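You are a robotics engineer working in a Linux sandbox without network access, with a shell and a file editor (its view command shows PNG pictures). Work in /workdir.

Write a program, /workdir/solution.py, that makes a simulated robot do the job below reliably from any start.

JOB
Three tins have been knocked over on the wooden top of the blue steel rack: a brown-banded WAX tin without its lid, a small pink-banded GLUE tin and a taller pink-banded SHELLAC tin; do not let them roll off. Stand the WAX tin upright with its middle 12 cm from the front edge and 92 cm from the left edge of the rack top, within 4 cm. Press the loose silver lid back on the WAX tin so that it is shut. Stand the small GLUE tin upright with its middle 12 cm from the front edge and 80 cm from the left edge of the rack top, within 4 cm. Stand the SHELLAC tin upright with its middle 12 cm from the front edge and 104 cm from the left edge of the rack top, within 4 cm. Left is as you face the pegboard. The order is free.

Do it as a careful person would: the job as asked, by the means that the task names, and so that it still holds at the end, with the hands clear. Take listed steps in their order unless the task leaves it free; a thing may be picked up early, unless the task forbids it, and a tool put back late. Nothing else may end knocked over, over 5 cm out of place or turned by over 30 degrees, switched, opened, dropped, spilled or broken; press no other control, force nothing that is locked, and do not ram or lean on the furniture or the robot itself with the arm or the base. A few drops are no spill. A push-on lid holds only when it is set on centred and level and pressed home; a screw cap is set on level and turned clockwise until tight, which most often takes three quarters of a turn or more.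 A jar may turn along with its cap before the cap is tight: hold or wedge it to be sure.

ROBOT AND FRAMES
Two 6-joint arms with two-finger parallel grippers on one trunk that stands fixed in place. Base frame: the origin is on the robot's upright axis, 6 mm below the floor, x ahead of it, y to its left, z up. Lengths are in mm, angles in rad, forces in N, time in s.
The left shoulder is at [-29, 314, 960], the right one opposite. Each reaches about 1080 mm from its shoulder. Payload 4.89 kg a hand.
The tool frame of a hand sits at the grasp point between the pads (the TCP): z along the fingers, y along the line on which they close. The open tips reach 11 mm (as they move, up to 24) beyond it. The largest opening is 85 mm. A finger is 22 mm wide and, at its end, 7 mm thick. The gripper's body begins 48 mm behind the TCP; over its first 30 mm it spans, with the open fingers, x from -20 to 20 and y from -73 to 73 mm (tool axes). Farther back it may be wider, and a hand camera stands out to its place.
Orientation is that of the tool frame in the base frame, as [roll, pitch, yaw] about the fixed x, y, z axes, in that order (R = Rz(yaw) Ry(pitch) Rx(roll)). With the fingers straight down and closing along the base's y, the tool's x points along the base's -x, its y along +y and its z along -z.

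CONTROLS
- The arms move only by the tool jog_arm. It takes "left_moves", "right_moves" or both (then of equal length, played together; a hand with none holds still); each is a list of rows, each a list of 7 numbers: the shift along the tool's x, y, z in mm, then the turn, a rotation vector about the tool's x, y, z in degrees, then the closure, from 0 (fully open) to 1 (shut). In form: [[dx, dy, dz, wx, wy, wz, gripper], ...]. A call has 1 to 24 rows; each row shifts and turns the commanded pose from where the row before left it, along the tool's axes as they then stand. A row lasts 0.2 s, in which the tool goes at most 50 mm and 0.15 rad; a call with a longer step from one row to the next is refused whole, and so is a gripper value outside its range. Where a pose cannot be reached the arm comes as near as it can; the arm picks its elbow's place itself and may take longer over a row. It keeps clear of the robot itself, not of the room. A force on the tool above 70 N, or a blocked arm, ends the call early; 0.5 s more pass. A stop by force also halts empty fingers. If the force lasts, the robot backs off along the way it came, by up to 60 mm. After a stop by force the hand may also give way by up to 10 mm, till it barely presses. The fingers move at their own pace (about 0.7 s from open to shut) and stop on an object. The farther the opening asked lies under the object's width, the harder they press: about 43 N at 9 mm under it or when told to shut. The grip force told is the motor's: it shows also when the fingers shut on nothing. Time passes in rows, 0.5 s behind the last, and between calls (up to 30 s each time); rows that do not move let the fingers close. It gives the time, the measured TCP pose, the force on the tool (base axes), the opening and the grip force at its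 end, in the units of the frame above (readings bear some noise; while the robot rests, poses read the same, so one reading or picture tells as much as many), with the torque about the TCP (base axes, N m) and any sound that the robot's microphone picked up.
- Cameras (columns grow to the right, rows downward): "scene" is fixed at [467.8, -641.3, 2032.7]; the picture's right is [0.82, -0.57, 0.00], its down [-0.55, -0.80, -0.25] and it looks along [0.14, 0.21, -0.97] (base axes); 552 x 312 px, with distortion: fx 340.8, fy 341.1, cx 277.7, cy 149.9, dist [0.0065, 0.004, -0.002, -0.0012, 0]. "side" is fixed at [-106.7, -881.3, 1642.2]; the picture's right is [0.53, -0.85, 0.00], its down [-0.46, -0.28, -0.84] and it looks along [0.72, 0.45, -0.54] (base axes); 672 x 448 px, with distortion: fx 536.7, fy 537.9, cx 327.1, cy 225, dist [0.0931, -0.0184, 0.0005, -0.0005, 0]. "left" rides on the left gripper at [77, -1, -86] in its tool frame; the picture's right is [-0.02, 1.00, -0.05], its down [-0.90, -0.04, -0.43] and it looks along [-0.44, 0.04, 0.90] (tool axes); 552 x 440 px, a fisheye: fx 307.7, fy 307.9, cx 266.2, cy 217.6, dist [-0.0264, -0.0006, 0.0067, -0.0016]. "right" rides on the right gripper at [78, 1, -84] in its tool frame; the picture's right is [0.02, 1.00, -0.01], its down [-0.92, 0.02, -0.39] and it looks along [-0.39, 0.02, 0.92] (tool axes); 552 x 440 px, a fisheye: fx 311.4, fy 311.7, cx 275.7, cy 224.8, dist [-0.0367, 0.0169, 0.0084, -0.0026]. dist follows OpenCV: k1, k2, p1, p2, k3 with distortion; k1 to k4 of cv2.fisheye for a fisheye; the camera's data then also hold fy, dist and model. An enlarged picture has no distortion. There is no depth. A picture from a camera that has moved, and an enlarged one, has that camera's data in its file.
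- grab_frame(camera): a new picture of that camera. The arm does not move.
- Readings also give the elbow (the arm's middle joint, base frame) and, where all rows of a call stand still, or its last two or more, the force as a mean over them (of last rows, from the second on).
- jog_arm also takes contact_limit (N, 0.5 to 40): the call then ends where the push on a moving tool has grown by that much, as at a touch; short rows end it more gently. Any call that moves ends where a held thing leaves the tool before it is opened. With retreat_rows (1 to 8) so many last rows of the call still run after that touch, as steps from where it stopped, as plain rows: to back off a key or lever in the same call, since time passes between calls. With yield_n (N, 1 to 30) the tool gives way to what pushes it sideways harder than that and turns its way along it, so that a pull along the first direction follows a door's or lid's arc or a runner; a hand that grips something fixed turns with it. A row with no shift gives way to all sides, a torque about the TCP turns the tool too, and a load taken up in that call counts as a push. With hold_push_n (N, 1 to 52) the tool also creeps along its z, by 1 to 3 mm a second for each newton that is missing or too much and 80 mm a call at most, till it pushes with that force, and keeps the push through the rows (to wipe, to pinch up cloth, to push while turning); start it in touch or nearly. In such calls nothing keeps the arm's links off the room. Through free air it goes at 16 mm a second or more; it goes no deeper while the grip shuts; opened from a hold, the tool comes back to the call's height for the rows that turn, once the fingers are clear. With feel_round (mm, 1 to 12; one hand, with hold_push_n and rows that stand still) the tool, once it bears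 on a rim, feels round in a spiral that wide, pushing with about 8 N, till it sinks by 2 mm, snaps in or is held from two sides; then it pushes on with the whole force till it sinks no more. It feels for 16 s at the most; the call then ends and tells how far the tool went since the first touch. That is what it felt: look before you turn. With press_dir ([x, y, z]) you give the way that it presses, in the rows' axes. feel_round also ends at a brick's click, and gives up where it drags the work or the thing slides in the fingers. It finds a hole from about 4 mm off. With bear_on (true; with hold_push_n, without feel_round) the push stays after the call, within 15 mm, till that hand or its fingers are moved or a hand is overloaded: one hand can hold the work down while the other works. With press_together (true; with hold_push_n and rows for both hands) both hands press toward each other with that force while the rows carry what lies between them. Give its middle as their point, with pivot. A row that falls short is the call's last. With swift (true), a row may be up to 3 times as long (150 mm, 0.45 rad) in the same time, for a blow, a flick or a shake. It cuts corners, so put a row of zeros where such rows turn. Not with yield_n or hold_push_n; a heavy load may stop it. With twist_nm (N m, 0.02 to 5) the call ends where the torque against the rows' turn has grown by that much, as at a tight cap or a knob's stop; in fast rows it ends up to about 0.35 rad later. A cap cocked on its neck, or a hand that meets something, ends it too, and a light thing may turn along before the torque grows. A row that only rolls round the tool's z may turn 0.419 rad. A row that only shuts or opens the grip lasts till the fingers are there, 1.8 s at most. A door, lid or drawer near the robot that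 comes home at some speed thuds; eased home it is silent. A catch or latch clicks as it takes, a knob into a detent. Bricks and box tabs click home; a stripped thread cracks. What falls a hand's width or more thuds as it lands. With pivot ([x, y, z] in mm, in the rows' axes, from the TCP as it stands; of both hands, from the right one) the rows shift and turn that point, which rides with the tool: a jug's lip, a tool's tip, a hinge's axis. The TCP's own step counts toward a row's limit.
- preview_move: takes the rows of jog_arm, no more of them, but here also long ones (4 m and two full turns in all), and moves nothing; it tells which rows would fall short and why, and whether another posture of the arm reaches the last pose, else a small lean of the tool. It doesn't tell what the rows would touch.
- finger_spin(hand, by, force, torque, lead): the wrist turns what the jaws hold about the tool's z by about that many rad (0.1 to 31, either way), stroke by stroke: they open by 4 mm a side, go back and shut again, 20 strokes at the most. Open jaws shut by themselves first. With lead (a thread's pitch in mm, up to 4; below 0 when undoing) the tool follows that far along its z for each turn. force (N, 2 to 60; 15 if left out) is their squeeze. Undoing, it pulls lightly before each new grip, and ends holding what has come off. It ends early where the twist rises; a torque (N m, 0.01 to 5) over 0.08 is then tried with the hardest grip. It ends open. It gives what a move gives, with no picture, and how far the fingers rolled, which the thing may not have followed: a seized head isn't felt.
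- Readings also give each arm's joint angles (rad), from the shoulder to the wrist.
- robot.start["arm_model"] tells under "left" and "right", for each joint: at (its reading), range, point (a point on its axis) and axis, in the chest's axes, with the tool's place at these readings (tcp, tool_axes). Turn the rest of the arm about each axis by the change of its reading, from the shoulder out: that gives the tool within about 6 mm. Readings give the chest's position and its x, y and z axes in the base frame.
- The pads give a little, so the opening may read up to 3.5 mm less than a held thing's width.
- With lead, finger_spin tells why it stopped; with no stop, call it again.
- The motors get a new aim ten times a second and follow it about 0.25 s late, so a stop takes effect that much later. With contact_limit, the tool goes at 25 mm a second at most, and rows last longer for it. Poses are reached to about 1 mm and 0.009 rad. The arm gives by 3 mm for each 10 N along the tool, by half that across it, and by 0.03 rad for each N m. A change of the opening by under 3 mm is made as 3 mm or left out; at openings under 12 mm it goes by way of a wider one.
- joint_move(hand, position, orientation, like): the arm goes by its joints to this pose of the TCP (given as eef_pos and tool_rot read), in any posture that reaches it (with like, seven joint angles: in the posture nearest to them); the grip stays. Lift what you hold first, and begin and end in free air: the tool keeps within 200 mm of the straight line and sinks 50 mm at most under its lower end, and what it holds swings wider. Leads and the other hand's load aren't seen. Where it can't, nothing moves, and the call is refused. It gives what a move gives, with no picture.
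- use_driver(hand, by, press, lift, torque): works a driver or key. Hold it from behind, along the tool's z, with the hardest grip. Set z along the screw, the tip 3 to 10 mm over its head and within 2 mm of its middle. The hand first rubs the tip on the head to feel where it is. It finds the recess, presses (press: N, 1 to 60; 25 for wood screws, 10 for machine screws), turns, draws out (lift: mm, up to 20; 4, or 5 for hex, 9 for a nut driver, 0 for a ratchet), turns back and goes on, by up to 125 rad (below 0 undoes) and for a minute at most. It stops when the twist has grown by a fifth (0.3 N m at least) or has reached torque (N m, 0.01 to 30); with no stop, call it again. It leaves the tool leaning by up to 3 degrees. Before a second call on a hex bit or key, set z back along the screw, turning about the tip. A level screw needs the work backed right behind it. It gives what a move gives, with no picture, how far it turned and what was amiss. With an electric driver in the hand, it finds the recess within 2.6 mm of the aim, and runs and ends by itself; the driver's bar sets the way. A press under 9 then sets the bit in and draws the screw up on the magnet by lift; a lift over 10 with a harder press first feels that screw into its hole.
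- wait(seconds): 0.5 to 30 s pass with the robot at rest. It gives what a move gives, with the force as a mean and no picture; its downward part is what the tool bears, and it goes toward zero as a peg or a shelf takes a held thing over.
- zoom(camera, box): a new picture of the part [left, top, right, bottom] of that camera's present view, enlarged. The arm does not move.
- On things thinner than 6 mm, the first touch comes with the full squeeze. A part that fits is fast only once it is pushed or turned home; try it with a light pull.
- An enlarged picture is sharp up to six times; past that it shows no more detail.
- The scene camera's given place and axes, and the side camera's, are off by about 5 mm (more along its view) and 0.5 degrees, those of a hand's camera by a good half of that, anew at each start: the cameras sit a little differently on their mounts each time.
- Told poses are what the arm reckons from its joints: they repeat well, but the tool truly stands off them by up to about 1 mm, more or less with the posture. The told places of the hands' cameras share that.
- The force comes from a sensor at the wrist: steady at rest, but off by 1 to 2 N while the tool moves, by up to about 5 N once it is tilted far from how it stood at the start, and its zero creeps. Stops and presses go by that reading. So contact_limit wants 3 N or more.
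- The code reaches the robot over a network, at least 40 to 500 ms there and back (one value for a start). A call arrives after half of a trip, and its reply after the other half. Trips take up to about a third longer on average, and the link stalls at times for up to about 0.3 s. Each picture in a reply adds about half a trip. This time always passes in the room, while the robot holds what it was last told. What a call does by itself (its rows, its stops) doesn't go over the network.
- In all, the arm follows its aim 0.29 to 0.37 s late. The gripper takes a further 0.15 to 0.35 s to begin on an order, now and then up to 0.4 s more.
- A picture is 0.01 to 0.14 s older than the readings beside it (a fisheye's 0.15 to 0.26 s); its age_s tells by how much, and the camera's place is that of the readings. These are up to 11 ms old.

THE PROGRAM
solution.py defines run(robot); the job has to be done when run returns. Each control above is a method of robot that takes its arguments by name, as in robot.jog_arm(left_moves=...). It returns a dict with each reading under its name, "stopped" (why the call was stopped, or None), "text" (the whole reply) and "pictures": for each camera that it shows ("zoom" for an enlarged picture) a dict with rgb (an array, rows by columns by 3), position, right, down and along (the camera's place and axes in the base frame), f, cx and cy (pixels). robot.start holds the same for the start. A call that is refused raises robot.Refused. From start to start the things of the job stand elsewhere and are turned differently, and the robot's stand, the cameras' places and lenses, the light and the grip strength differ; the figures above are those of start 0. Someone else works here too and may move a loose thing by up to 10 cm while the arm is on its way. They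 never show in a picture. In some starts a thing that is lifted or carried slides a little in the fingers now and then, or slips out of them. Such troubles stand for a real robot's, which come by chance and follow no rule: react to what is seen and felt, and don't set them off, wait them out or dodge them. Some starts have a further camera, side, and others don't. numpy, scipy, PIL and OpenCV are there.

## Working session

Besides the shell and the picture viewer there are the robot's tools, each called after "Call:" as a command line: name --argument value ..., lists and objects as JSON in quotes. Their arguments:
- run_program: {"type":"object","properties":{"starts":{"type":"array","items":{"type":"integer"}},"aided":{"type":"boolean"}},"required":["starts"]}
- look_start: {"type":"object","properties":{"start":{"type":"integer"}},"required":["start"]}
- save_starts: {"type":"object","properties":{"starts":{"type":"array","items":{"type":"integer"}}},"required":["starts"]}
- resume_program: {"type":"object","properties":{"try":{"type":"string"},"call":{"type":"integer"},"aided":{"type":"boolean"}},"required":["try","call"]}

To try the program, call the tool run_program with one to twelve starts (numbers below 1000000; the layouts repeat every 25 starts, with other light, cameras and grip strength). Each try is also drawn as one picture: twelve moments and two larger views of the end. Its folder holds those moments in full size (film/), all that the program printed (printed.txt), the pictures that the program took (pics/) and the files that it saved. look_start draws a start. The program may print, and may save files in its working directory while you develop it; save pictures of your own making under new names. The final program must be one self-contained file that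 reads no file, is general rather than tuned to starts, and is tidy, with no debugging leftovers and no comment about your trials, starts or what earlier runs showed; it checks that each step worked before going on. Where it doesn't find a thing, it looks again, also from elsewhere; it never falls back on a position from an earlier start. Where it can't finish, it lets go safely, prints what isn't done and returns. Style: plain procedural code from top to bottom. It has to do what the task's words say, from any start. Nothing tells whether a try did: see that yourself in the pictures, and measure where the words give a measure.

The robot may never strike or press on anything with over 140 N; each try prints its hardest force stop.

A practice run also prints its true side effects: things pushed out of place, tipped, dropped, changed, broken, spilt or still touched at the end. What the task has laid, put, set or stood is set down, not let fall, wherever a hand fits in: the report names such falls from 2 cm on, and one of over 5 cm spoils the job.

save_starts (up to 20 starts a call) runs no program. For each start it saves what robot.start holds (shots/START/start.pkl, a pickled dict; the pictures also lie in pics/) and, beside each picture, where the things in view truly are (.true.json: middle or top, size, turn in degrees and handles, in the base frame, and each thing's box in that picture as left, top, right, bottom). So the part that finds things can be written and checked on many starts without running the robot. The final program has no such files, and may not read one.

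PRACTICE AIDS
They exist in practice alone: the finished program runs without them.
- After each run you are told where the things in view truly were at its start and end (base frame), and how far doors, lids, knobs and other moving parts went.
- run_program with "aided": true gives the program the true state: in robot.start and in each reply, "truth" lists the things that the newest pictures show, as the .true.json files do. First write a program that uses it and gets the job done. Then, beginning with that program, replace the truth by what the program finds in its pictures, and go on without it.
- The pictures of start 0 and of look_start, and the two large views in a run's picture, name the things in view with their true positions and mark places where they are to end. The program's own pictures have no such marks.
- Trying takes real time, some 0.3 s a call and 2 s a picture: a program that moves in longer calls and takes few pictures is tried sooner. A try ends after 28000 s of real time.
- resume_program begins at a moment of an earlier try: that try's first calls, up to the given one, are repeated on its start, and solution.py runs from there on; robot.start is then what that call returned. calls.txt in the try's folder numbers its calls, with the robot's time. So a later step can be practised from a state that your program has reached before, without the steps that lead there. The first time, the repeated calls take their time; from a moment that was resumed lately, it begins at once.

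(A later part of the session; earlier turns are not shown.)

```bash
cd /workdir && ls -la . src dev && cat build.py && cat src/10_head.py src/20_geom.py src/30_coll.py src/40_move.py
```

```text
.:
total 148
drwxr-xr-x  9 agent agent  4096 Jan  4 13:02 .
drwxr-xr-x 22 root  root   4096 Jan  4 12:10 ..
-rw-r--r--  1 agent agent   250 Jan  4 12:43 build.py
drwxr-xr-x  2 agent agent  4096 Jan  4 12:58 data
drwxr-xr-x  2 agent agent  4096 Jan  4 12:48 dev
-rw-r--r--  1 agent agent  2218 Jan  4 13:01 ds.py
-rw-r--r--  1 agent agent   705 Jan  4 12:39 geo.py
-rw-r--r--  1 agent agent 43300 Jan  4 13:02 lib.py
drwxr-xr-x  2 agent agent  4096 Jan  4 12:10 pics
drwxr-xr-x 29 agent agent  4096 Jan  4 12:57 runs
drwxr-xr-x 42 agent agent  4096 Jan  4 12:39 shots
-rw-r--r--  1 agent agent 43300 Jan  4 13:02 solution.py
drwxr-xr-x  2 agent agent  4096 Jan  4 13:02 src
drwxr-xr-x  3 agent agent  4096 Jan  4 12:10 start0
-rw-r--r--  1 agent agent  1825 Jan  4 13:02 t_find.py
-rw-r--r--  1 agent agent  1146 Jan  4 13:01 t_rack.py
-rw-r--r--  1 agent agent   836 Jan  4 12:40 tr.py

dev:
total 16
drwxr-xr-x 2 agent agent 4096 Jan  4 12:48 .
drwxr-xr-x 9 agent agent 4096 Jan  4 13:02 ..
-rw-r--r-- 1 agent agent 1368 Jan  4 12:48 collect.py
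-rw-r--r-- 1 agent agent 1298 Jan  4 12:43 grip.py

src:
total 68
drwxr-xr-x 2 agent agent  4096 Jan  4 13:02 .
drwxr-xr-x 9 agent agent  4096 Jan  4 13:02 ..
-rw-r--r-- 1 agent agent  2111 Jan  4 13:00 10_head.py
-rw-r--r-- 1 agent agent  5710 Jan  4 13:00 20_geom.py
-rw-r--r-- 1 agent agent  4247 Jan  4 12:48 30_coll.py
-rw-r--r-- 1 agent agent  4387 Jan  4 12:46 40_move.py
-rw-r--r-- 1 agent agent  6512 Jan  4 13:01 50_cam.py
-rw-r--r-- 1 agent agent  9296 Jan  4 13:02 60_fit.py
-rw-r--r-- 1 agent agent 11037 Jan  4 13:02 70_find.py
import sys,glob
parts=sorted(glob.glob('/workdir/src/[0-9]*.py'))
txt=''.join(open(p).read() for p in parts)
open('/workdir/lib.py','w').write(txt)
for extra in sys.argv[1:]: txt+='\n\n'+open(extra).read()
open('/workdir/solution.py','w').write(txt)
"""Stand three tins on their places on the rack top and press the lid onto the WAX tin.

Lengths are in mm. Poses are 4 x 4 matrices. Unless a name says otherwise they are given in the
rack frame: origin at the top's front left corner, x along the front edge, y toward the
pegboard, z up. The dict `job` carries the robot, its latest readings and all that was seen.
"""
import itertools

import cv2
import numpy as np
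from scipy import ndimage
from scipy.optimize import least_squares
from scipy.spatial.transform import Rotation

HANDS = ("left", "right")
X, Y, Z = np.eye(3)

# The arms: foot of the right one in the base frame (the left is its mirror image) and links.
ARM_FOOT = np.array([60.0, -420.0, 960.0])
UPPER_ARM, FOREARM, WRIST_ASIDE, WRIST_LINK, TOOL_LENGTH = 425.0, 392.0, 134.0, 100.0, 242.0
JOINT_LOW = np.array([-2.2, -1.3, 0.12, -1.1, 0.3, -2.98])
JOINT_HIGH = np.array([2.2, 1.9, 2.7, 3.3, 2.84, 2.98])
FULL_OPENING = 85.0

# The furniture: the rack top, and the shelves that overhang its back.
RACK_LENGTH, RACK_DEPTH = 1690.0, 360.0
SHELF_FRONT, SHELF_UNDERSIDE = 230.0, 185.0
RACK_HEIGHT_ABOUT = 815.0

# The things: radius, whole height, height below the lid, band and what shows on top.
TINS = {"wax": (33.5, 120.5, 120.5, "brown", "brown"),
        "glue": (30.7, 85.0, 73.0, "pink", "metal"),
        "shellac": (33.7, 125.5, 108.0, "pink", "metal")}
LID_RADIUS, LID_HEIGHT = 34.0, 19.0
GOALS = {"glue": (800.0, 120.0), "wax": (920.0, 120.0), "shellac": (1040.0, 120.0)}

# Mean and spread of lightness, red over green and green over blue, as logs relative to the wood.
MATERIALS = {"wood": ((0.05, 0.0, 0.0), (0.4, 0.037, 0.052)),
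             "metal": ((-0.2, -0.09, -0.2), (0.25, 0.05, 0.065)),
             "paper": ((0.25, -0.09, -0.19), (0.25, 0.05, 0.06)),
             "pink": ((0.0, 0.26, -0.29), (0.35, 0.11, 0.09)),
             "brown": ((-0.75, 0.14, -0.04), (0.26, 0.065, 0.11)),
             "carton": ((-0.1, 0.09, 0.13), (0.35, 0.05, 0.06)),
             "yellow": ((-0.3, 0.1, 0.8), (0.4, 0.1, 0.18)),
             "blue": ((0.0, -0.23, -0.38), (0.35, 0.06, 0.08))}


# ---------------------------------------------------------------- geometry

def unit(v):
    return v / (np.linalg.norm(v, axis=-1, keepdims=True) + 1e-12)


def dot(a, b):
    return (a * b).sum(-1)


def turn(axis, angle):
    """Rotation matrices about an axis, one for each angle."""
    vectors = np.asarray(angle, float)[..., None] * axis
    return Rotation.from_rotvec(vectors.reshape(-1, 3)).as_matrix().reshape(vectors.shape + (3,))


def make_pose(rotation, position):
    rotation, position = np.asarray(rotation, float), np.asarray(position, float)
    pose = np.zeros(np.broadcast_shapes(rotation.shape[:-2], position.shape[:-1]) + (4, 4))
    pose[..., :3, :3], pose[..., :3, 3], pose[..., 3, 3] = rotation, position, 1
    return pose


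def shift(offset):
    return make_pose(np.eye(3), offset)


def inverse(pose):
    back = np.swapaxes(pose[..., :3, :3], -1, -2)
    return make_pose(back, -(back @ pose[..., :3, 3:])[..., 0])


def transform(pose, points):
    return points @ np.swapaxes(pose[..., :3, :3], -1, -2) + pose[..., None, :3, 3]


def frame(z_axis, x_hint):
    """The rotation with this z axis whose x axis is nearest to the hint."""
    z_axis = unit(z_axis)
    y_axis = unit(np.cross(z_axis, x_hint))
    return np.stack([np.cross(y_axis, z_axis), y_axis, z_axis + 0 * y_axis], -1)


def pose_step(start, end):
    """Shift and rotation vector from one pose to another, in the axes of the first."""
    step = inverse(start) @ end
    return step[:3, 3], Rotation.from_matrix(step[:3, :3]).as_rotvec()


def straight(start, end, stride, swing=0.12):
    """Poses after `start` on the straight way to `end`, at most stride mm and swing rad apart."""
    offset, spin = pose_step(start, end)
    count = int(max(np.linalg.norm(offset) / stride, np.linalg.norm(spin) / swing)) + 1
    share = np.arange(1, count + 1) / count
    return start @ make_pose(turn(spin, share), share[:, None] * offset)


def grid(*axes):
    return np.stack(np.meshgrid(*axes, indexing="ij"), -1).reshape(-1, len(axes)).astype(float)


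def climb(score, start, spread, rounds=8, count=120):
    """Improve parameters by sampling ever more closely round the best ones."""
    random = np.random.default_rng(0)
    best, spread = np.array(start, float), np.array(spread, float)
    for _ in range(rounds):
        tries = best + spread * random.normal(size=(count, len(best)))
        elite = tries[np.argsort(-score(tries))[:count // 10]]
        best, spread = elite.mean(0), 0.4 * spread + 0.6 * elite.std(0)
    return best, score(best[None])[0]


# ---------------------------------------------------------------- arm kinematics

def mirror(hand):
    return np.diag([1.0, -1.0 if hand == "left" else 1.0, 1.0, 1.0])


def arm_plane(yaw):
    """Directions along and across the upright plane in which an arm bends."""
    zero = np.zeros_like(yaw)
    return (np.stack([np.cos(yaw), np.sin(yaw), zero], -1),
            np.stack([-np.sin(yaw), np.cos(yaw), zero], -1))


def solve_joints(job, hand, poses):
    """Joint angles for tool poses, and whether they are well within the joints' ranges."""
    tool = mirror(hand) @ job["rack"] @ poses @ mirror(hand)
    tool_x, tool_z = tool[..., :3, 0], tool[..., :3, 2]
    wrist = tool[..., :3, 3] - TOOL_LENGTH * tool_z - ARM_FOOT
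    radius = np.maximum(np.hypot(wrist[..., 0], wrist[..., 1]), WRIST_ASIDE)
    yaw = np.arctan2(wrist[..., 1], wrist[..., 0]) - np.arcsin(WRIST_ASIDE / radius)
    along, across = arm_plane(yaw)
    link = unit(np.cross(tool_z, across))
    fore_end = wrist - WRIST_LINK * link
    out, up = dot(fore_end, along), fore_end[..., 2]
    cosine = (out ** 2 + up ** 2 - UPPER_ARM ** 2 - FOREARM ** 2) / (2 * UPPER_ARM * FOREARM)
    elbow = np.arccos(np.clip(cosine, -1, 1))
    shoulder = np.arctan2(out, up) - np.arctan2(FOREARM * np.sin(elbow),
                                                UPPER_ARM + FOREARM * np.cos(elbow))
    pitch = shoulder + elbow + np.arctan2(link[..., 2], dot(link, along))
    pitch = (pitch + 1.5) % (2 * np.pi) - 1.5
    bend = np.arccos(np.clip(dot(tool_z, across), -1, 1))
    roll = np.arctan2(dot(tool_x, np.cross(link, tool_z)), -dot(tool_x, link))
    joints = np.stack([yaw, shoulder, elbow, pitch, bend, roll], -1)
    return joints, ((joints > JOINT_LOW) & (joints < JOINT_HIGH)).all(-1) & (radius > 190)


def arm_links(job, hand, joints):
    """Tool poses for joint angles, and the links as (one end, other end, radius, ball count)."""
    yaw, shoulder, elbow, pitch, bend, roll = (joints[..., i, None] for i in range(6))
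    along, across = arm_plane(yaw[..., 0])
    knee = ARM_FOOT + UPPER_ARM * (np.sin(shoulder) * along + np.cos(shoulder) * Z)
    fore_end = knee + FOREARM * (np.sin(shoulder + elbow) * along + np.cos(shoulder + elbow) * Z)
    link = np.cos(shoulder + elbow - pitch) * along - np.sin(shoulder + elbow - pitch) * Z
    corner = fore_end + WRIST_ASIDE * across
    tool_z = np.cos(bend) * across + np.sin(bend) * np.cross(across, link)
    tool_x = np.sin(roll) * np.cross(link, tool_z) - np.cos(roll) * link
    tool = make_pose(frame(tool_z, tool_x), corner + WRIST_LINK * link + TOOL_LENGTH * tool_z)
    links = [(ARM_FOOT + 138 * across, knee + 138 * across, 66, 6),
             (knee + 7 * across, fore_end + 7 * across, 52, 9),
             (fore_end - 20 * across, corner, 48, 4),
             (corner - 25 * link, corner + 60 * link, 48, 3)]
    to_rack = inverse(job["rack"]) @ mirror(hand)
    centres = np.concatenate([np.linspace(a, b, n, axis=-2) for a, b, _, n in links], -2)
    radii = np.concatenate([np.full(n, float(r)) for _, _, r, n in links])
    return to_rack @ tool @ mirror(hand), transform(to_rack, centres), radii


# ---------------------------------------------------------------- clearance

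def cylinder(pose, radius, height, margin=0.0):
    return {"pose": pose, "half": np.array([radius, height / 2]), "margin": margin}


def box(pose, low, high, margin=0.0):
    low, high = np.array(low, float), np.array(high, float)
    return {"pose": pose @ shift((low + high) / 2), "half": (high - low) / 2, "margin": margin}


def distance_to(solid, points):
    """Signed distance of points from a cylinder or a box."""
    x, y, z = np.moveaxis(np.abs((points - solid["pose"][:3, 3]) @ solid["pose"][:3, :3]), -1, 0)
    spans = (np.hypot(x, y), z) if len(solid["half"]) == 2 else (x, y, z)
    over = np.array([span - half for span, half in zip(spans, solid["half"])])
    return np.sqrt((np.maximum(over, 0) ** 2).sum(0)) + np.minimum(over.max(0), 0)


def tip_reach(opening):
    return np.interp(opening, [0, 42, 68, FULL_OPENING], [24, 22, 17, 11])


def hand_balls(opening):
    """The hand as balls in the tool frame, in rows of x, y, z and radius."""
    gap, tip = opening / 2, tip_reach(opening)
    finger = [(7.5, gap + 3.5, tip - 3.5, 3.5), (2.5, gap + 3.5, tip - 3.5, 3.5),
              (4.5, gap + 7, tip - 12, 7), (4.5, gap + 7, tip - 22, 7), (4.5, gap + 7, tip - 33, 7),
              (10, gap + 10, tip - 47, 10), (6, gap + 23, tip - 52, 9),
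              (6, gap / 2 + 41, tip / 2 - 67, 9), (6, 59, -83, 9),
              (13, gap * 0.6 + 10, tip * 0.6 - 58, 7), (8, 14, -61, 13), (20, 20, -108, 11)]
    balls = [(sx * x, sy * y, z, r) for x, y, z, r in finger for sx in (-1, 1) for sy in (-1, 1)]
    body = [(0, 22, -83, 21), (-41, 6, -95, 17), (-41, 6, -110, 17), (80, 6, -99, 25)]
    balls += [(x, sy * y, z, r) for x, y, z, r in body for sy in (-1, 1)]
    balls += [(0, 0, -68, 20), (52, 0, -116, 12), (0, 0, -258, 48)]
    balls += [(0, 0, z, 40) for z in (-130, -155, -180, -205, -230)]
    return np.array(balls, float)


def furniture():
    rack, end = np.eye(4), RACK_LENGTH
    return [box(rack, [0, -3, -900], [end, RACK_DEPTH, 0]),
            box(rack, [-600, RACK_DEPTH, -900], [end + 600, 900, 1500], 10),
            box(rack, [-200, SHELF_FRONT, SHELF_UNDERSIDE], [end + 200, 900, 1500], 8),
            box(rack, [-200, SHELF_FRONT, 450], [end + 200, 900, 1500], 30)]


def clearance(job, hand, poses, opening, solids):
    """For each tool pose, the least distance of hand and arm from the solids and the robot.

    Poses that are out of reach count as -100. The joint angles come second.
    """
    joints, reachable = solve_joints(job, hand, poses)
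    gaps = np.full(reachable.shape, -100.0)
    if not reachable.any():
        return gaps, joints
    _, arm, arm_radii = arm_links(job, hand, joints[reachable])
    balls = hand_balls(opening)
    centres = np.concatenate([transform(poses[reachable], balls[:, :3]), arm], -2)
    radii = np.concatenate([balls[:, 3], arm_radii + 8])
    gap = np.full(len(centres), 100.0)
    for solid in solids:
        gap = np.minimum(gap, (distance_to(solid, centres) - radii).min(-1) - solid["margin"])
    coarse = (radii > 24) | (np.arange(len(radii)) < 2)
    centres, radii = centres[:, coarse], np.maximum(radii[coarse], 25)
    base = inverse(job["rack"])
    for solid in (box(base, [-110, -540, 0], [170, 540, 800]), box(base, [-85, -30, 0], [-20, 30, 1900])):
        gap = np.minimum(gap, (distance_to(solid, centres) - radii).min(-1) - 15)
    other = other_hand(hand)
    other_tool, other_arm, _ = arm_links(job, other, joints_now(job, other))
    other_hand_line = transform(other_tool, np.outer([-20, -90, -170, -250], Z))
    for point in np.concatenate([other_arm[::2], other_hand_line]):
        gap = np.minimum(gap, (np.linalg.norm(centres - point, axis=-1) - radii).min(-1) - 95)
    gaps[reachable] = gap
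    return gaps, joints


def path_clearance(job, hand, poses, opening, solids):
    """The clearances along a path; they count as -100 where the arm would have to flip."""
    gaps, joints = clearance(job, hand, poses, opening, solids)
    gaps[1:][np.abs(np.diff(joints, axis=0)).max(-1) > 0.6] = -100
    return gaps


def surroundings(job, without=()):
    return furniture() + [s for name, s in job["things"].items() if name not in without]


# ---------------------------------------------------------------- moving

def other_hand(hand):
    return HANDS[hand == "left"]


def tool_now(job, hand):
    state = job["state"]
    rotation = Rotation.from_euler("xyz", state[hand + "_tool_rot"]).as_matrix()
    return inverse(job["rack"]) @ make_pose(rotation, state[hand + "_eef_pos"])


def joints_now(job, hand):
    return solve_joints(job, hand, tool_now(job, hand))[0]


def opening_now(job, hand):
    return job["state"][hand + "_opening"]


def jog(job, hand, rows, **options):
    """Play rows of shifts and turns with the present grip; tell whether all of them ran."""
    closure = float(np.clip(1 - job["opening"][hand] / FULL_OPENING, 0, 1))
    rows = [[float(value) for value in row] + [closure] for row in rows]
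    for first in range(0, len(rows), 24):
        job["state"] = job["robot"].jog_arm(**{hand + "_moves": rows[first:first + 24]}, **options)
        if job["state"]["stopped"]:
            return False
    return True


def follow(job, hand, poses, stride=40.0, swing=0.13, **options):
    """Move the tool through the poses, by at most stride mm and swing rad a row."""
    poses = np.array([tool_now(job, hand), *poses])
    steps = [pose_step(a, b) for a, b in zip(poses, poses[1:])]
    effort = [max(np.linalg.norm(d) / stride, np.linalg.norm(w) / swing, 1e-6) for d, w in steps]
    clock = np.concatenate([[0], np.cumsum(effort)])
    pace = np.concatenate([[0.5], np.ones(int(clock[-1])), [0.5]])
    rows, last = [], poses[0]
    for moment in np.cumsum(pace) * clock[-1] / pace.sum():
        leg = min(np.searchsorted(clock, moment), len(steps)) - 1
        share = (moment - clock[leg]) / effort[leg]
        pose = poses[leg] @ make_pose(turn(steps[leg][1], share), share * steps[leg][0])
        offset, spin = pose_step(last, pose)
        rows.append([*offset, *np.degrees(spin)])
        last = pose
    return jog(job, hand, rows, **options)


def move_exactly(job, hand, pose, stride=20.0, within=1.5):
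    """Move straight to a pose and take out the error that remains."""
    for _ in range(3):
        if not follow(job, hand, [pose], stride):
            return False
        error = np.linalg.norm(pose_step(tool_now(job, hand), pose)[0])
        if error < within:
            break
    return error < 4


def set_grip(job, hand, opening):
    job["opening"][hand] = opening
    jog(job, hand, np.zeros((3, 6)))


def joint_line(job, hand, start, end):
    count = int(np.abs(end - start).max() / 0.04) + 2
    return arm_links(job, hand, np.linspace(start, end, count))[0]


def free_path(job, hand, goal):
    """Tool poses that take the empty hand to the goal clear of everything, or None."""
    solids, opening = surroundings(job), job["opening"][hand]
    ends = np.array([tool_now(job, hand), goal])
    end_gaps, (start, end) = clearance(job, hand, ends, opening, solids)

    def clear(poses):
        away = np.linalg.norm(poses[:, None, :3, 3] - ends[:, :3, 3], axis=-1)
        needed = np.minimum(35, (end_gaps - 3 + 0.1 * away).min(-1))
        return (clearance(job, hand, poses, opening, solids)[0] >= needed).all()

    random = np.random.default_rng(0)
    for attempt in range(200):
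        stops = [start, end]
        if attempt:
            backed = shift(random.uniform([-120, -180, 20], [40, 0, 200], (2, 3))) @ ends
            stops[1:1] = np.clip(solve_joints(job, hand, backed)[0], JOINT_LOW + 0.05, JOINT_HIGH - 0.05)
        if attempt > 30:
            middle = (stops[1] + stops[2]) / 2 + random.normal(0, 0.3, 6)
            stops.insert(2, np.clip(middle, JOINT_LOW + 0.05, JOINT_HIGH - 0.05))
        poses = np.concatenate([joint_line(job, hand, a, b) for a, b in zip(stops, stops[1:])])
        if clear(poses):
            return poses
    return None


def travel(job, hand, goal):
    poses = free_path(job, hand, goal)
    if poses is None or not follow(job, hand, poses):
        return False
    return np.linalg.norm(pose_step(tool_now(job, hand), goal)[0]) < 10


def rest_pose(job, hand):
    """High above the arm's own side of the trunk, with the fingers down."""
    return inverse(job["rack"]) @ mirror(hand) @ make_pose(frame(-Z, -X), [350, -330, 1290]) @ mirror(hand)


def park(job, hand):
    goal = rest_pose(job, hand)
    return np.linalg.norm(pose_step(tool_now(job, hand), goal)[0]) < 20 or travel(job, hand, goal)
```

```bash
cd /workdir && cat src/50_cam.py src/60_fit.py
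```

```text
# ---------------------------------------------------------------- cameras

def camera_pose(picture):
    """Where a picture was taken from, in the base frame."""
    return make_pose(frame(picture["along"], picture["right"]), picture["position"])


def project(view, points):
    """Pixel columns and rows of points."""
    x, y, z = np.moveaxis((points - view["pose"][:3, 3]) @ view["pose"][:3, :3], -1, 0)
    aside, k = np.hypot(x, y) + 1e-9, view.get("dist", np.zeros(5))
    if view.get("model") == "fisheye":
        angle = np.minimum(np.arctan2(aside, z), 1.4)
        scale = angle * np.polyval([k[3], k[2], k[1], k[0], 1], angle ** 2) / aside
    else:
        slope = np.minimum(aside / np.maximum(z, 1e-3), 1.6)
        scale = slope * np.polyval([k[4], k[1], k[0], 1], slope ** 2) / aside
    return np.stack([view["f"] * scale * x + view["cx"],
                     view.get("fy", view["f"]) * scale * y + view["cy"]], -1)


def sample(image, pixels):
    """Values of an image at any array of pixels; zero outside it."""
    flat = pixels.reshape(-1, 2).astype(np.float32)
    rows = np.resize(flat, (len(flat) // 512 + 1, 512, 2))
    values = cv2.remap(image, rows, None, cv2.INTER_LINEAR).reshape(-1, *image.shape[2:])
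    return values[:len(flat)].reshape(pixels.shape[:-1] + image.shape[2:])


def tones(rgb, blur):
    """Lightness, red over green and green over blue, as logs."""
    red, green, blue = cv2.split(np.log(cv2.GaussianBlur(np.float32(rgb), (0, 0), blur) + 10))
    light = (red + green + blue) / 3
    return cv2.merge([light, red - green + 0.07 * light, green - blue + 0.14 * light])


def find_mount(job, hand, picture):
    """The camera's pose on the open hand, corrected by where it sees the pads' light flanks."""
    told = inverse(job["rack"] @ tool_now(job, hand)) @ camera_pose(picture)
    view, light = dict(picture, pose=told), tones(picture["rgb"], 1.5)[..., 0].copy()
    middle = opening_now(job, hand) / 2 + 4.1
    pairs = [((middle + 1.6 * side, z), (middle + 3.8 * side, z))
             for side in (-1, 1) for z in np.linspace(-22, -6, 5)]
    pairs += [((middle + y, -25.2), (middle + y, -28.0)) for y in (-1.5, -0.5, 0.5, 1.5)]
    pairs += [((middle, z), (middle - 4.5, z)) for z in (0, 4)]
    points = np.array([[(12, side * y, z - 0.4) for y, z in pair] for pair in pairs for side in (-1, 1)])

    def contrast(offsets):
        seen = sample(light, project(view, points - offsets[:, None, None]))
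        return np.clip(seen[..., 0] - seen[..., 1], -0.8, 0.8).mean(-1) - seen[..., 0].std(-1)

    offsets = grid(*[np.arange(-7.0, 7.5)] * 3)
    start = offsets[(contrast(offsets) - 0.001 * dot(offsets, offsets)).argmax()]
    offset, score = climb(contrast, start, [0.7] * 3)
    return shift(offset) @ told if score > 0.12 else told


def hand_mask(job, hand, view):
    """1 where a hand camera looks past its own hand."""
    free = np.ones(view["rgb"].shape[:2], np.float32)
    balls = hand_balls(opening_now(job, hand))
    balls = balls[balls[:, 2] > -90]
    directions = unit(grid(*[(-1, -0.3, 0.3, 1)] * 3))
    for centre, radius in zip(balls[:, :3], balls[:, 3]):
        pixels = project(dict(view, pose=job["mount"][hand]), centre + (radius + 2.5) * directions)
        cv2.fillConvexPoly(free, cv2.convexHull(np.int32(pixels)), 0)
    lit = np.float32(cv2.blur(view["rgb"].max(-1), (9, 9)) > 6)
    return free * cv2.erode(lit, np.ones((15, 15)), borderType=cv2.BORDER_CONSTANT, borderValue=0)


def make_view(job, picture, hand=None):
    """A picture with its tones and its pose in the rack frame."""
    view = dict(picture, tone=tones(picture["rgb"], 0.9))
    if hand:
        view.update(pose=tool_now(job, hand) @ job["mount"][hand], free=hand_mask(job, hand, view))
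    else:
        view.update(pose=inverse(job["rack"]) @ camera_pose(picture),
                    free=np.ones(picture["rgb"].shape[:2], np.float32))
    return view


def take_view(job, hand):
    return make_view(job, job["robot"].grab_frame(camera=hand)["pictures"][hand], hand)


def in_sight(view, points, solids):
    """Which points show in a view, hidden neither by the hand nor by one of the solids."""
    seen = sample(view["free"], project(view, points)) > 0.99
    way = view["pose"][:3, 3] - points
    steps = np.minimum(np.arange(8, 330, 8), np.linalg.norm(way, axis=-1, keepdims=True))
    rays = points[:, None] + steps[..., None] * unit(way)[:, None]
    for solid in solids:
        seen &= distance_to(solid, rays).min(-1) > 1
    return seen


def label_materials(view, solids):
    """Add to a view how likely each pixel shows each material."""
    top = grid(np.arange(20, RACK_LENGTH, 15), np.arange(15, 290, 15), [2])
    top = top[sample(view["free"], project(view, top)) > 0.99]
    top = top[np.argsort(np.linalg.norm(top - view["pose"][:3, 3], axis=-1))[:1400]]
    bare = in_sight(view, top, solids) & (sample(view["rgb"], project(view, top)).max(-1) < 235)
    samples = sample(view["tone"], project(view, top[bare]))
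    if len(samples) < 30:
        samples = view["tone"][view["free"] > 0]
    dim, bright = np.percentile(samples[:, 0], [10, 75])
    wood = np.median(samples[(samples[:, 0] >= dim) & (samples[:, 0] <= bright)], 0)
    tone = np.clip(view["tone"] - wood, [-1.2, -0.3, -0.5], [0.7, 0.45, 0.85]).astype(np.float32)
    chance = {name: np.exp(-0.5 * (((tone - np.float32(mean)) / np.float32(spread)) ** 2).sum(-1))
              for name, (mean, spread) in MATERIALS.items()}
    total = sum(chance.values()) + 0.003
    view["is"] = {name: view["free"] * value / total for name, value in chance.items()}


def viewing_pose(job, hand, eye, target):
    """A clear tool pose whose camera sees the target from near the eye point, and its cost."""
    offsets = grid((0, -60, -120, -200, -300, 60, 130), (0, -50, -110, -180), (0, -60, 60))
    eyes = np.array(eye, float) + offsets
    rolls = np.radians([0, -20, 20, -45, 45, -70, 70])
    past_fingers = turn(X, -0.2)
    cameras = make_pose(frame(target - eyes, -X)[:, None] @ turn(Z, rolls) @ past_fingers, eyes[:, None])
    poses = cameras @ inverse(job["mount"][hand])
    gaps, joints = clearance(job, hand, poses, FULL_OPENING, surroundings(job))
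    cost = np.linalg.norm(offsets, axis=-1)[:, None] + 70 * np.abs(rolls)
    cost += 200 * np.maximum(0, 0.6 - joints[..., 2]) + 200 * np.maximum(0, 0.6 - np.sin(joints[..., 4]))
    cost[gaps < 40] = np.inf
    best = np.unravel_index(cost.argmin(), cost.shape)
    return poses[best], cost[best]


# ---------------------------------------------------------------- fitting shapes to edges

def line_points(start, end, count):
    """Points along a line, each with the line's direction."""
    start, end = np.array(start, float), np.array(end, float)
    return np.hstack([np.linspace(start, end, count + 2)[1:-1], np.tile(unit(end - start), (count, 1))])


def cylinder_outline(solid, eye):
    """The edges of a cylinder that show from an eye point, all in the cylinder's own frame."""
    radius, half = solid["half"]
    facing = np.arctan2(eye[1], eye[0])
    limit = np.arccos(min(1.0, radius / np.hypot(eye[0], eye[1])))
    parts = []
    for side in (-1, 1) if limit > 0.5 else ():
        out = radius * arm_plane(facing + side * limit)[0]
        parts.append(line_points(out - half * Z, out + half * Z, int(half / 3)))
    angles = np.linspace(-np.pi, np.pi, 48, endpoint=False)
    out, along = arm_plane(facing + angles)
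    for z in (-half, half, *solid.get("rings", ())):
        whole = abs(z) == half and eye[2] / z > 1
        ring = np.hstack([radius * out + z * Z, along])
        parts.append(ring if whole else ring[np.abs(angles) < limit - 0.2])
    return np.vstack(parts)


def box_outline(solid, eye):
    half, parts = solid["half"], []
    for a, b in itertools.combinations(grid(*[(-1, 1)] * 3), 2):
        if (a != b).sum() == 1 and ((a == b) & (a * eye > half)).any():
            parts.append(line_points(a * half, b * half, int(half[a != b][0] / 5)))
    return np.vstack(parts)


def rack_outline(solid, eye):
    """The edges of the wooden top near the eye; the wood lies a little inside the steel frame."""
    corners = [(4, 3, 0), (RACK_LENGTH - 4, 3, 0), (RACK_LENGTH - 4, RACK_DEPTH - 5, 0), (4, RACK_DEPTH - 5, 0)]
    edges = np.vstack([line_points(corners[i - 1], corners[i], n) for i, n in enumerate((36, 120, 14, 60))])
    return edges[np.abs(edges[:, 0] - eye[0]) < 520]


def find_edges(view, points, directions, reach):
    """For model edge points: the nearest clear edge in the picture, its normal and its weight."""
    pixels = project(view, points)
    along = unit(project(view, points + directions) - pixels)
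    across = along[:, ::-1] * [-1, 1]
    scale = view["f"] / np.linalg.norm(points.mean(0) - view["pose"][:3, 3])
    reach = max(2.5, reach * scale)
    offsets = np.arange(-int(2 * reach) - 3, int(2 * reach) + 4) / 2
    spots = pixels[:, None] + offsets[:, None] * across[:, None]
    profile = np.mean([sample(view["tone"], spots + k * along[:, None]) for k in (-2, 0, 2)], 0)
    strength = np.linalg.norm((profile[:, 4:] - profile[:, :-4]) * [1, 2, 2], axis=-1)
    before, here, after = strength[:, :-2], strength[:, 1:-1], strength[:, 2:]
    offsets = offsets[3:-3]
    peaks = (here >= before) & (here > after)
    rating = peaks * np.minimum(here, 0.25) * np.exp(-0.7 * (offsets / reach) ** 2)
    pick = np.arange(len(points)), rating.argmax(1)
    nudge = (after - before)[pick] / (4 * np.maximum((2 * here - before - after)[pick], 1e-6))
    found = pixels + (offsets[pick[1]] + np.clip(nudge, -0.25, 0.25))[:, None] * across
    weight = peaks[pick] * np.clip((here[pick] - 0.025) / 0.05, 0, 1) * sample(view["free"], found)
    return found, across, weight


def fit_edges(views, solid, outline, slack, others, reaches=(9, 6, 4, 3)):
    """Shift, turn and scale a solid until its edges lie on those in the views.

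    slack tells how far it may go: three shifts (mm), three turns (rad) and a share of each size.
    The result's "match" is the share of its visible outline that lies on an edge.
    """
    slack, first, change = np.array(slack, float), solid, np.zeros(len(slack))
    sizes = [0, 0, 1] if len(solid["half"]) == 2 else [0, 1, 2]

    def shaped(values):
        values = values * slack
        rotation = turn(values[3:6], 1.0) @ first["pose"][:3, :3]
        half = first["half"] * (1 + values[6:])
        rise = (half[-1] - first["half"][-1]) * abs(rotation[2, 2])
        return dict(first, half=half, pose=make_pose(rotation, first["pose"][:3, 3] + values[:3] + rise * Z))

    def misses(values, matches):
        now = shaped(values)
        return np.concatenate([
            dot(project(view, transform(now["pose"], local * now["half"][sizes])) - found, across) / blur
            for view, local, blur, found, across, _ in matches])

    for reach in reaches:
        matches = []
        for view in views:
            eye = transform(inverse(solid["pose"]), view["pose"][None, :3, 3])[0]
            edge = outline(solid, eye)
            edge = edge[in_sight(view, transform(solid["pose"], edge[:, :3]), others)]
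            if len(edge) > 8:
                points = transform(solid["pose"], edge[:, :3])
                blur = 1 + 0.3 * view["f"] / np.linalg.norm(points.mean(0) - view["pose"][:3, 3])
                edges = find_edges(view, points, edge[:, 3:] @ solid["pose"][:3, :3].T, reach)
                matches.append((view, edge[:, :3] / solid["half"][sizes], blur, *edges))
        if not matches:
            return dict(first, match=0.0)
        weight = np.concatenate([match[-1] for match in matches])
        change = least_squares(lambda v: np.concatenate([weight * misses(v, matches), np.repeat(v / 2, 24)]),
                               change, loss="cauchy", f_scale=max(1.0, reach / 4), max_nfev=12).x
        solid = shaped(change)
    return dict(solid, match=np.mean(weight * (np.abs(misses(change, matches)) < 1.5)))


# ---------------------------------------------------------------- finding the rack

def front_edge_evidence(views, spots, inward):
    """How much each spot looks like the top's front edge: warm wood behind it, none before it."""
    votes, seen = 0, 0
    for view in views:
        probes = [spots + depth * inward for depth in (14, 50, 110)] + [spots - 10 * inward - 10 * Z]
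        pixels = project(view, np.array(probes))
        warmth = sample(view["tone"][..., 1] + view["tone"][..., 2], pixels)
        free = sample(view["free"], pixels).min(0)
        step = warmth[:3].min(0) - warmth[3] - 0.5 * np.abs(warmth[0] - warmth[1])
        votes, seen = votes + free * (np.clip(step, 0, 0.3) - 0.1), seen + free
    return votes / np.sqrt(np.maximum(seen, 1))


def find_front_edge(views):
    """A rack frame somewhere on the front edge, from views in the base frame, or None."""
    def evidence(lines, stations):
        inward, leftward = arm_plane(lines[:, 0, None])
        spots = lines[:, 1, None, None] * inward - stations[:, None] * leftward + RACK_HEIGHT_ABOUT * Z
        return front_edge_evidence(views, spots, inward)

    def score(lines):
        return evidence(lines, np.arange(-900.0, 1500.0, 50.0)).clip(-0.03).sum(-1)

    lines = grid(np.radians(np.arange(-80, 80, 1.5)), np.arange(300, 900, 10))
    line, strength = climb(score, lines[score(lines).argmax()], [0.01, 5])
    if strength < 1.5:
        return None
    inward, leftward = arm_plane(line[0])
    return make_pose(frame(Z, -leftward), line[1] * inward + RACK_HEIGHT_ABOUT * Z)


def find_left_end(views, places):
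    """The place along the front edge where the blue beam, the posts and the top's end put it."""
    beam = grid(np.arange(10, RACK_LENGTH, 20), [0], [-36])
    posts = grid([20, RACK_LENGTH / 2, RACK_LENGTH - 20], [0], np.arange(-100, -300, -25))
    ends = grid([3, RACK_LENGTH - 3], np.arange(20, 230, 20), [0])
    offsets = places[:, None, None] * X
    votes, seen, end_score = 0, 0, 0
    for view in views:
        steel = np.vstack([beam, posts]) + offsets
        beside = np.vstack([np.tile([0, 14, 65], (len(beam), 1)), np.tile(55 * X, (len(posts), 1))])
        pixels = project(view, np.array([steel, steel - beside, steel + beside]))
        warmth = sample(view["tone"][..., 1] + view["tone"][..., 2], pixels)
        free = sample(view["free"], pixels).min(0) * (view["pose"][1, 3] < -60)
        votes = votes + free * (np.clip(warmth[1:].min(0) - warmth[0], 0, 0.3) - 0.1)
        seen = seen + free
        pixels = project(view, np.array([ends + offsets - 7 * X, ends + offsets + 7 * X]))
        step = np.linalg.norm(np.diff(sample(view["tone"], pixels), axis=0)[0], axis=-1)
        end_score += 3 * np.median(np.minimum(step, 0.3) * sample(view["free"], pixels).min(0), -1)
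    score = (votes / np.sqrt(np.maximum(seen, 1))).sum(-1) + end_score
    score += 0.3 * front_edge_evidence(views, beam * X + offsets, Y).sum(-1)
    global DBG; DBG=score
    return places[ndimage.gaussian_filter1d(score, 1.5).argmax()]


def move_rack(job, views, change):
    """Correct the rack frame and carry the views and things over into it."""
    job["rack"] = job["rack"] @ change
    for item in views + list(job["things"].values()):
        item["pose"] = inverse(change) @ item["pose"]


def refine_rack(job, views):
    """Fit the rack frame to the top's edges; tell how well they matched."""
    move_rack(job, views, shift(find_left_end(views, np.arange(-400.0, 400.0, 4.0)) * X))
    shelf = box(np.eye(4), [-200, SHELF_FRONT, SHELF_UNDERSIDE], [RACK_LENGTH + 200, 900, 1500])
    top = {"pose": np.eye(4), "half": np.ones(3)}
    top = fit_edges(views, top, rack_outline, [20, 20, 15, 0, 0, 0.03, 0, 0, 0], [shelf], (20, 14, 10, 6, 4))
    move_rack(job, views, top["pose"])
    return top["match"]
```

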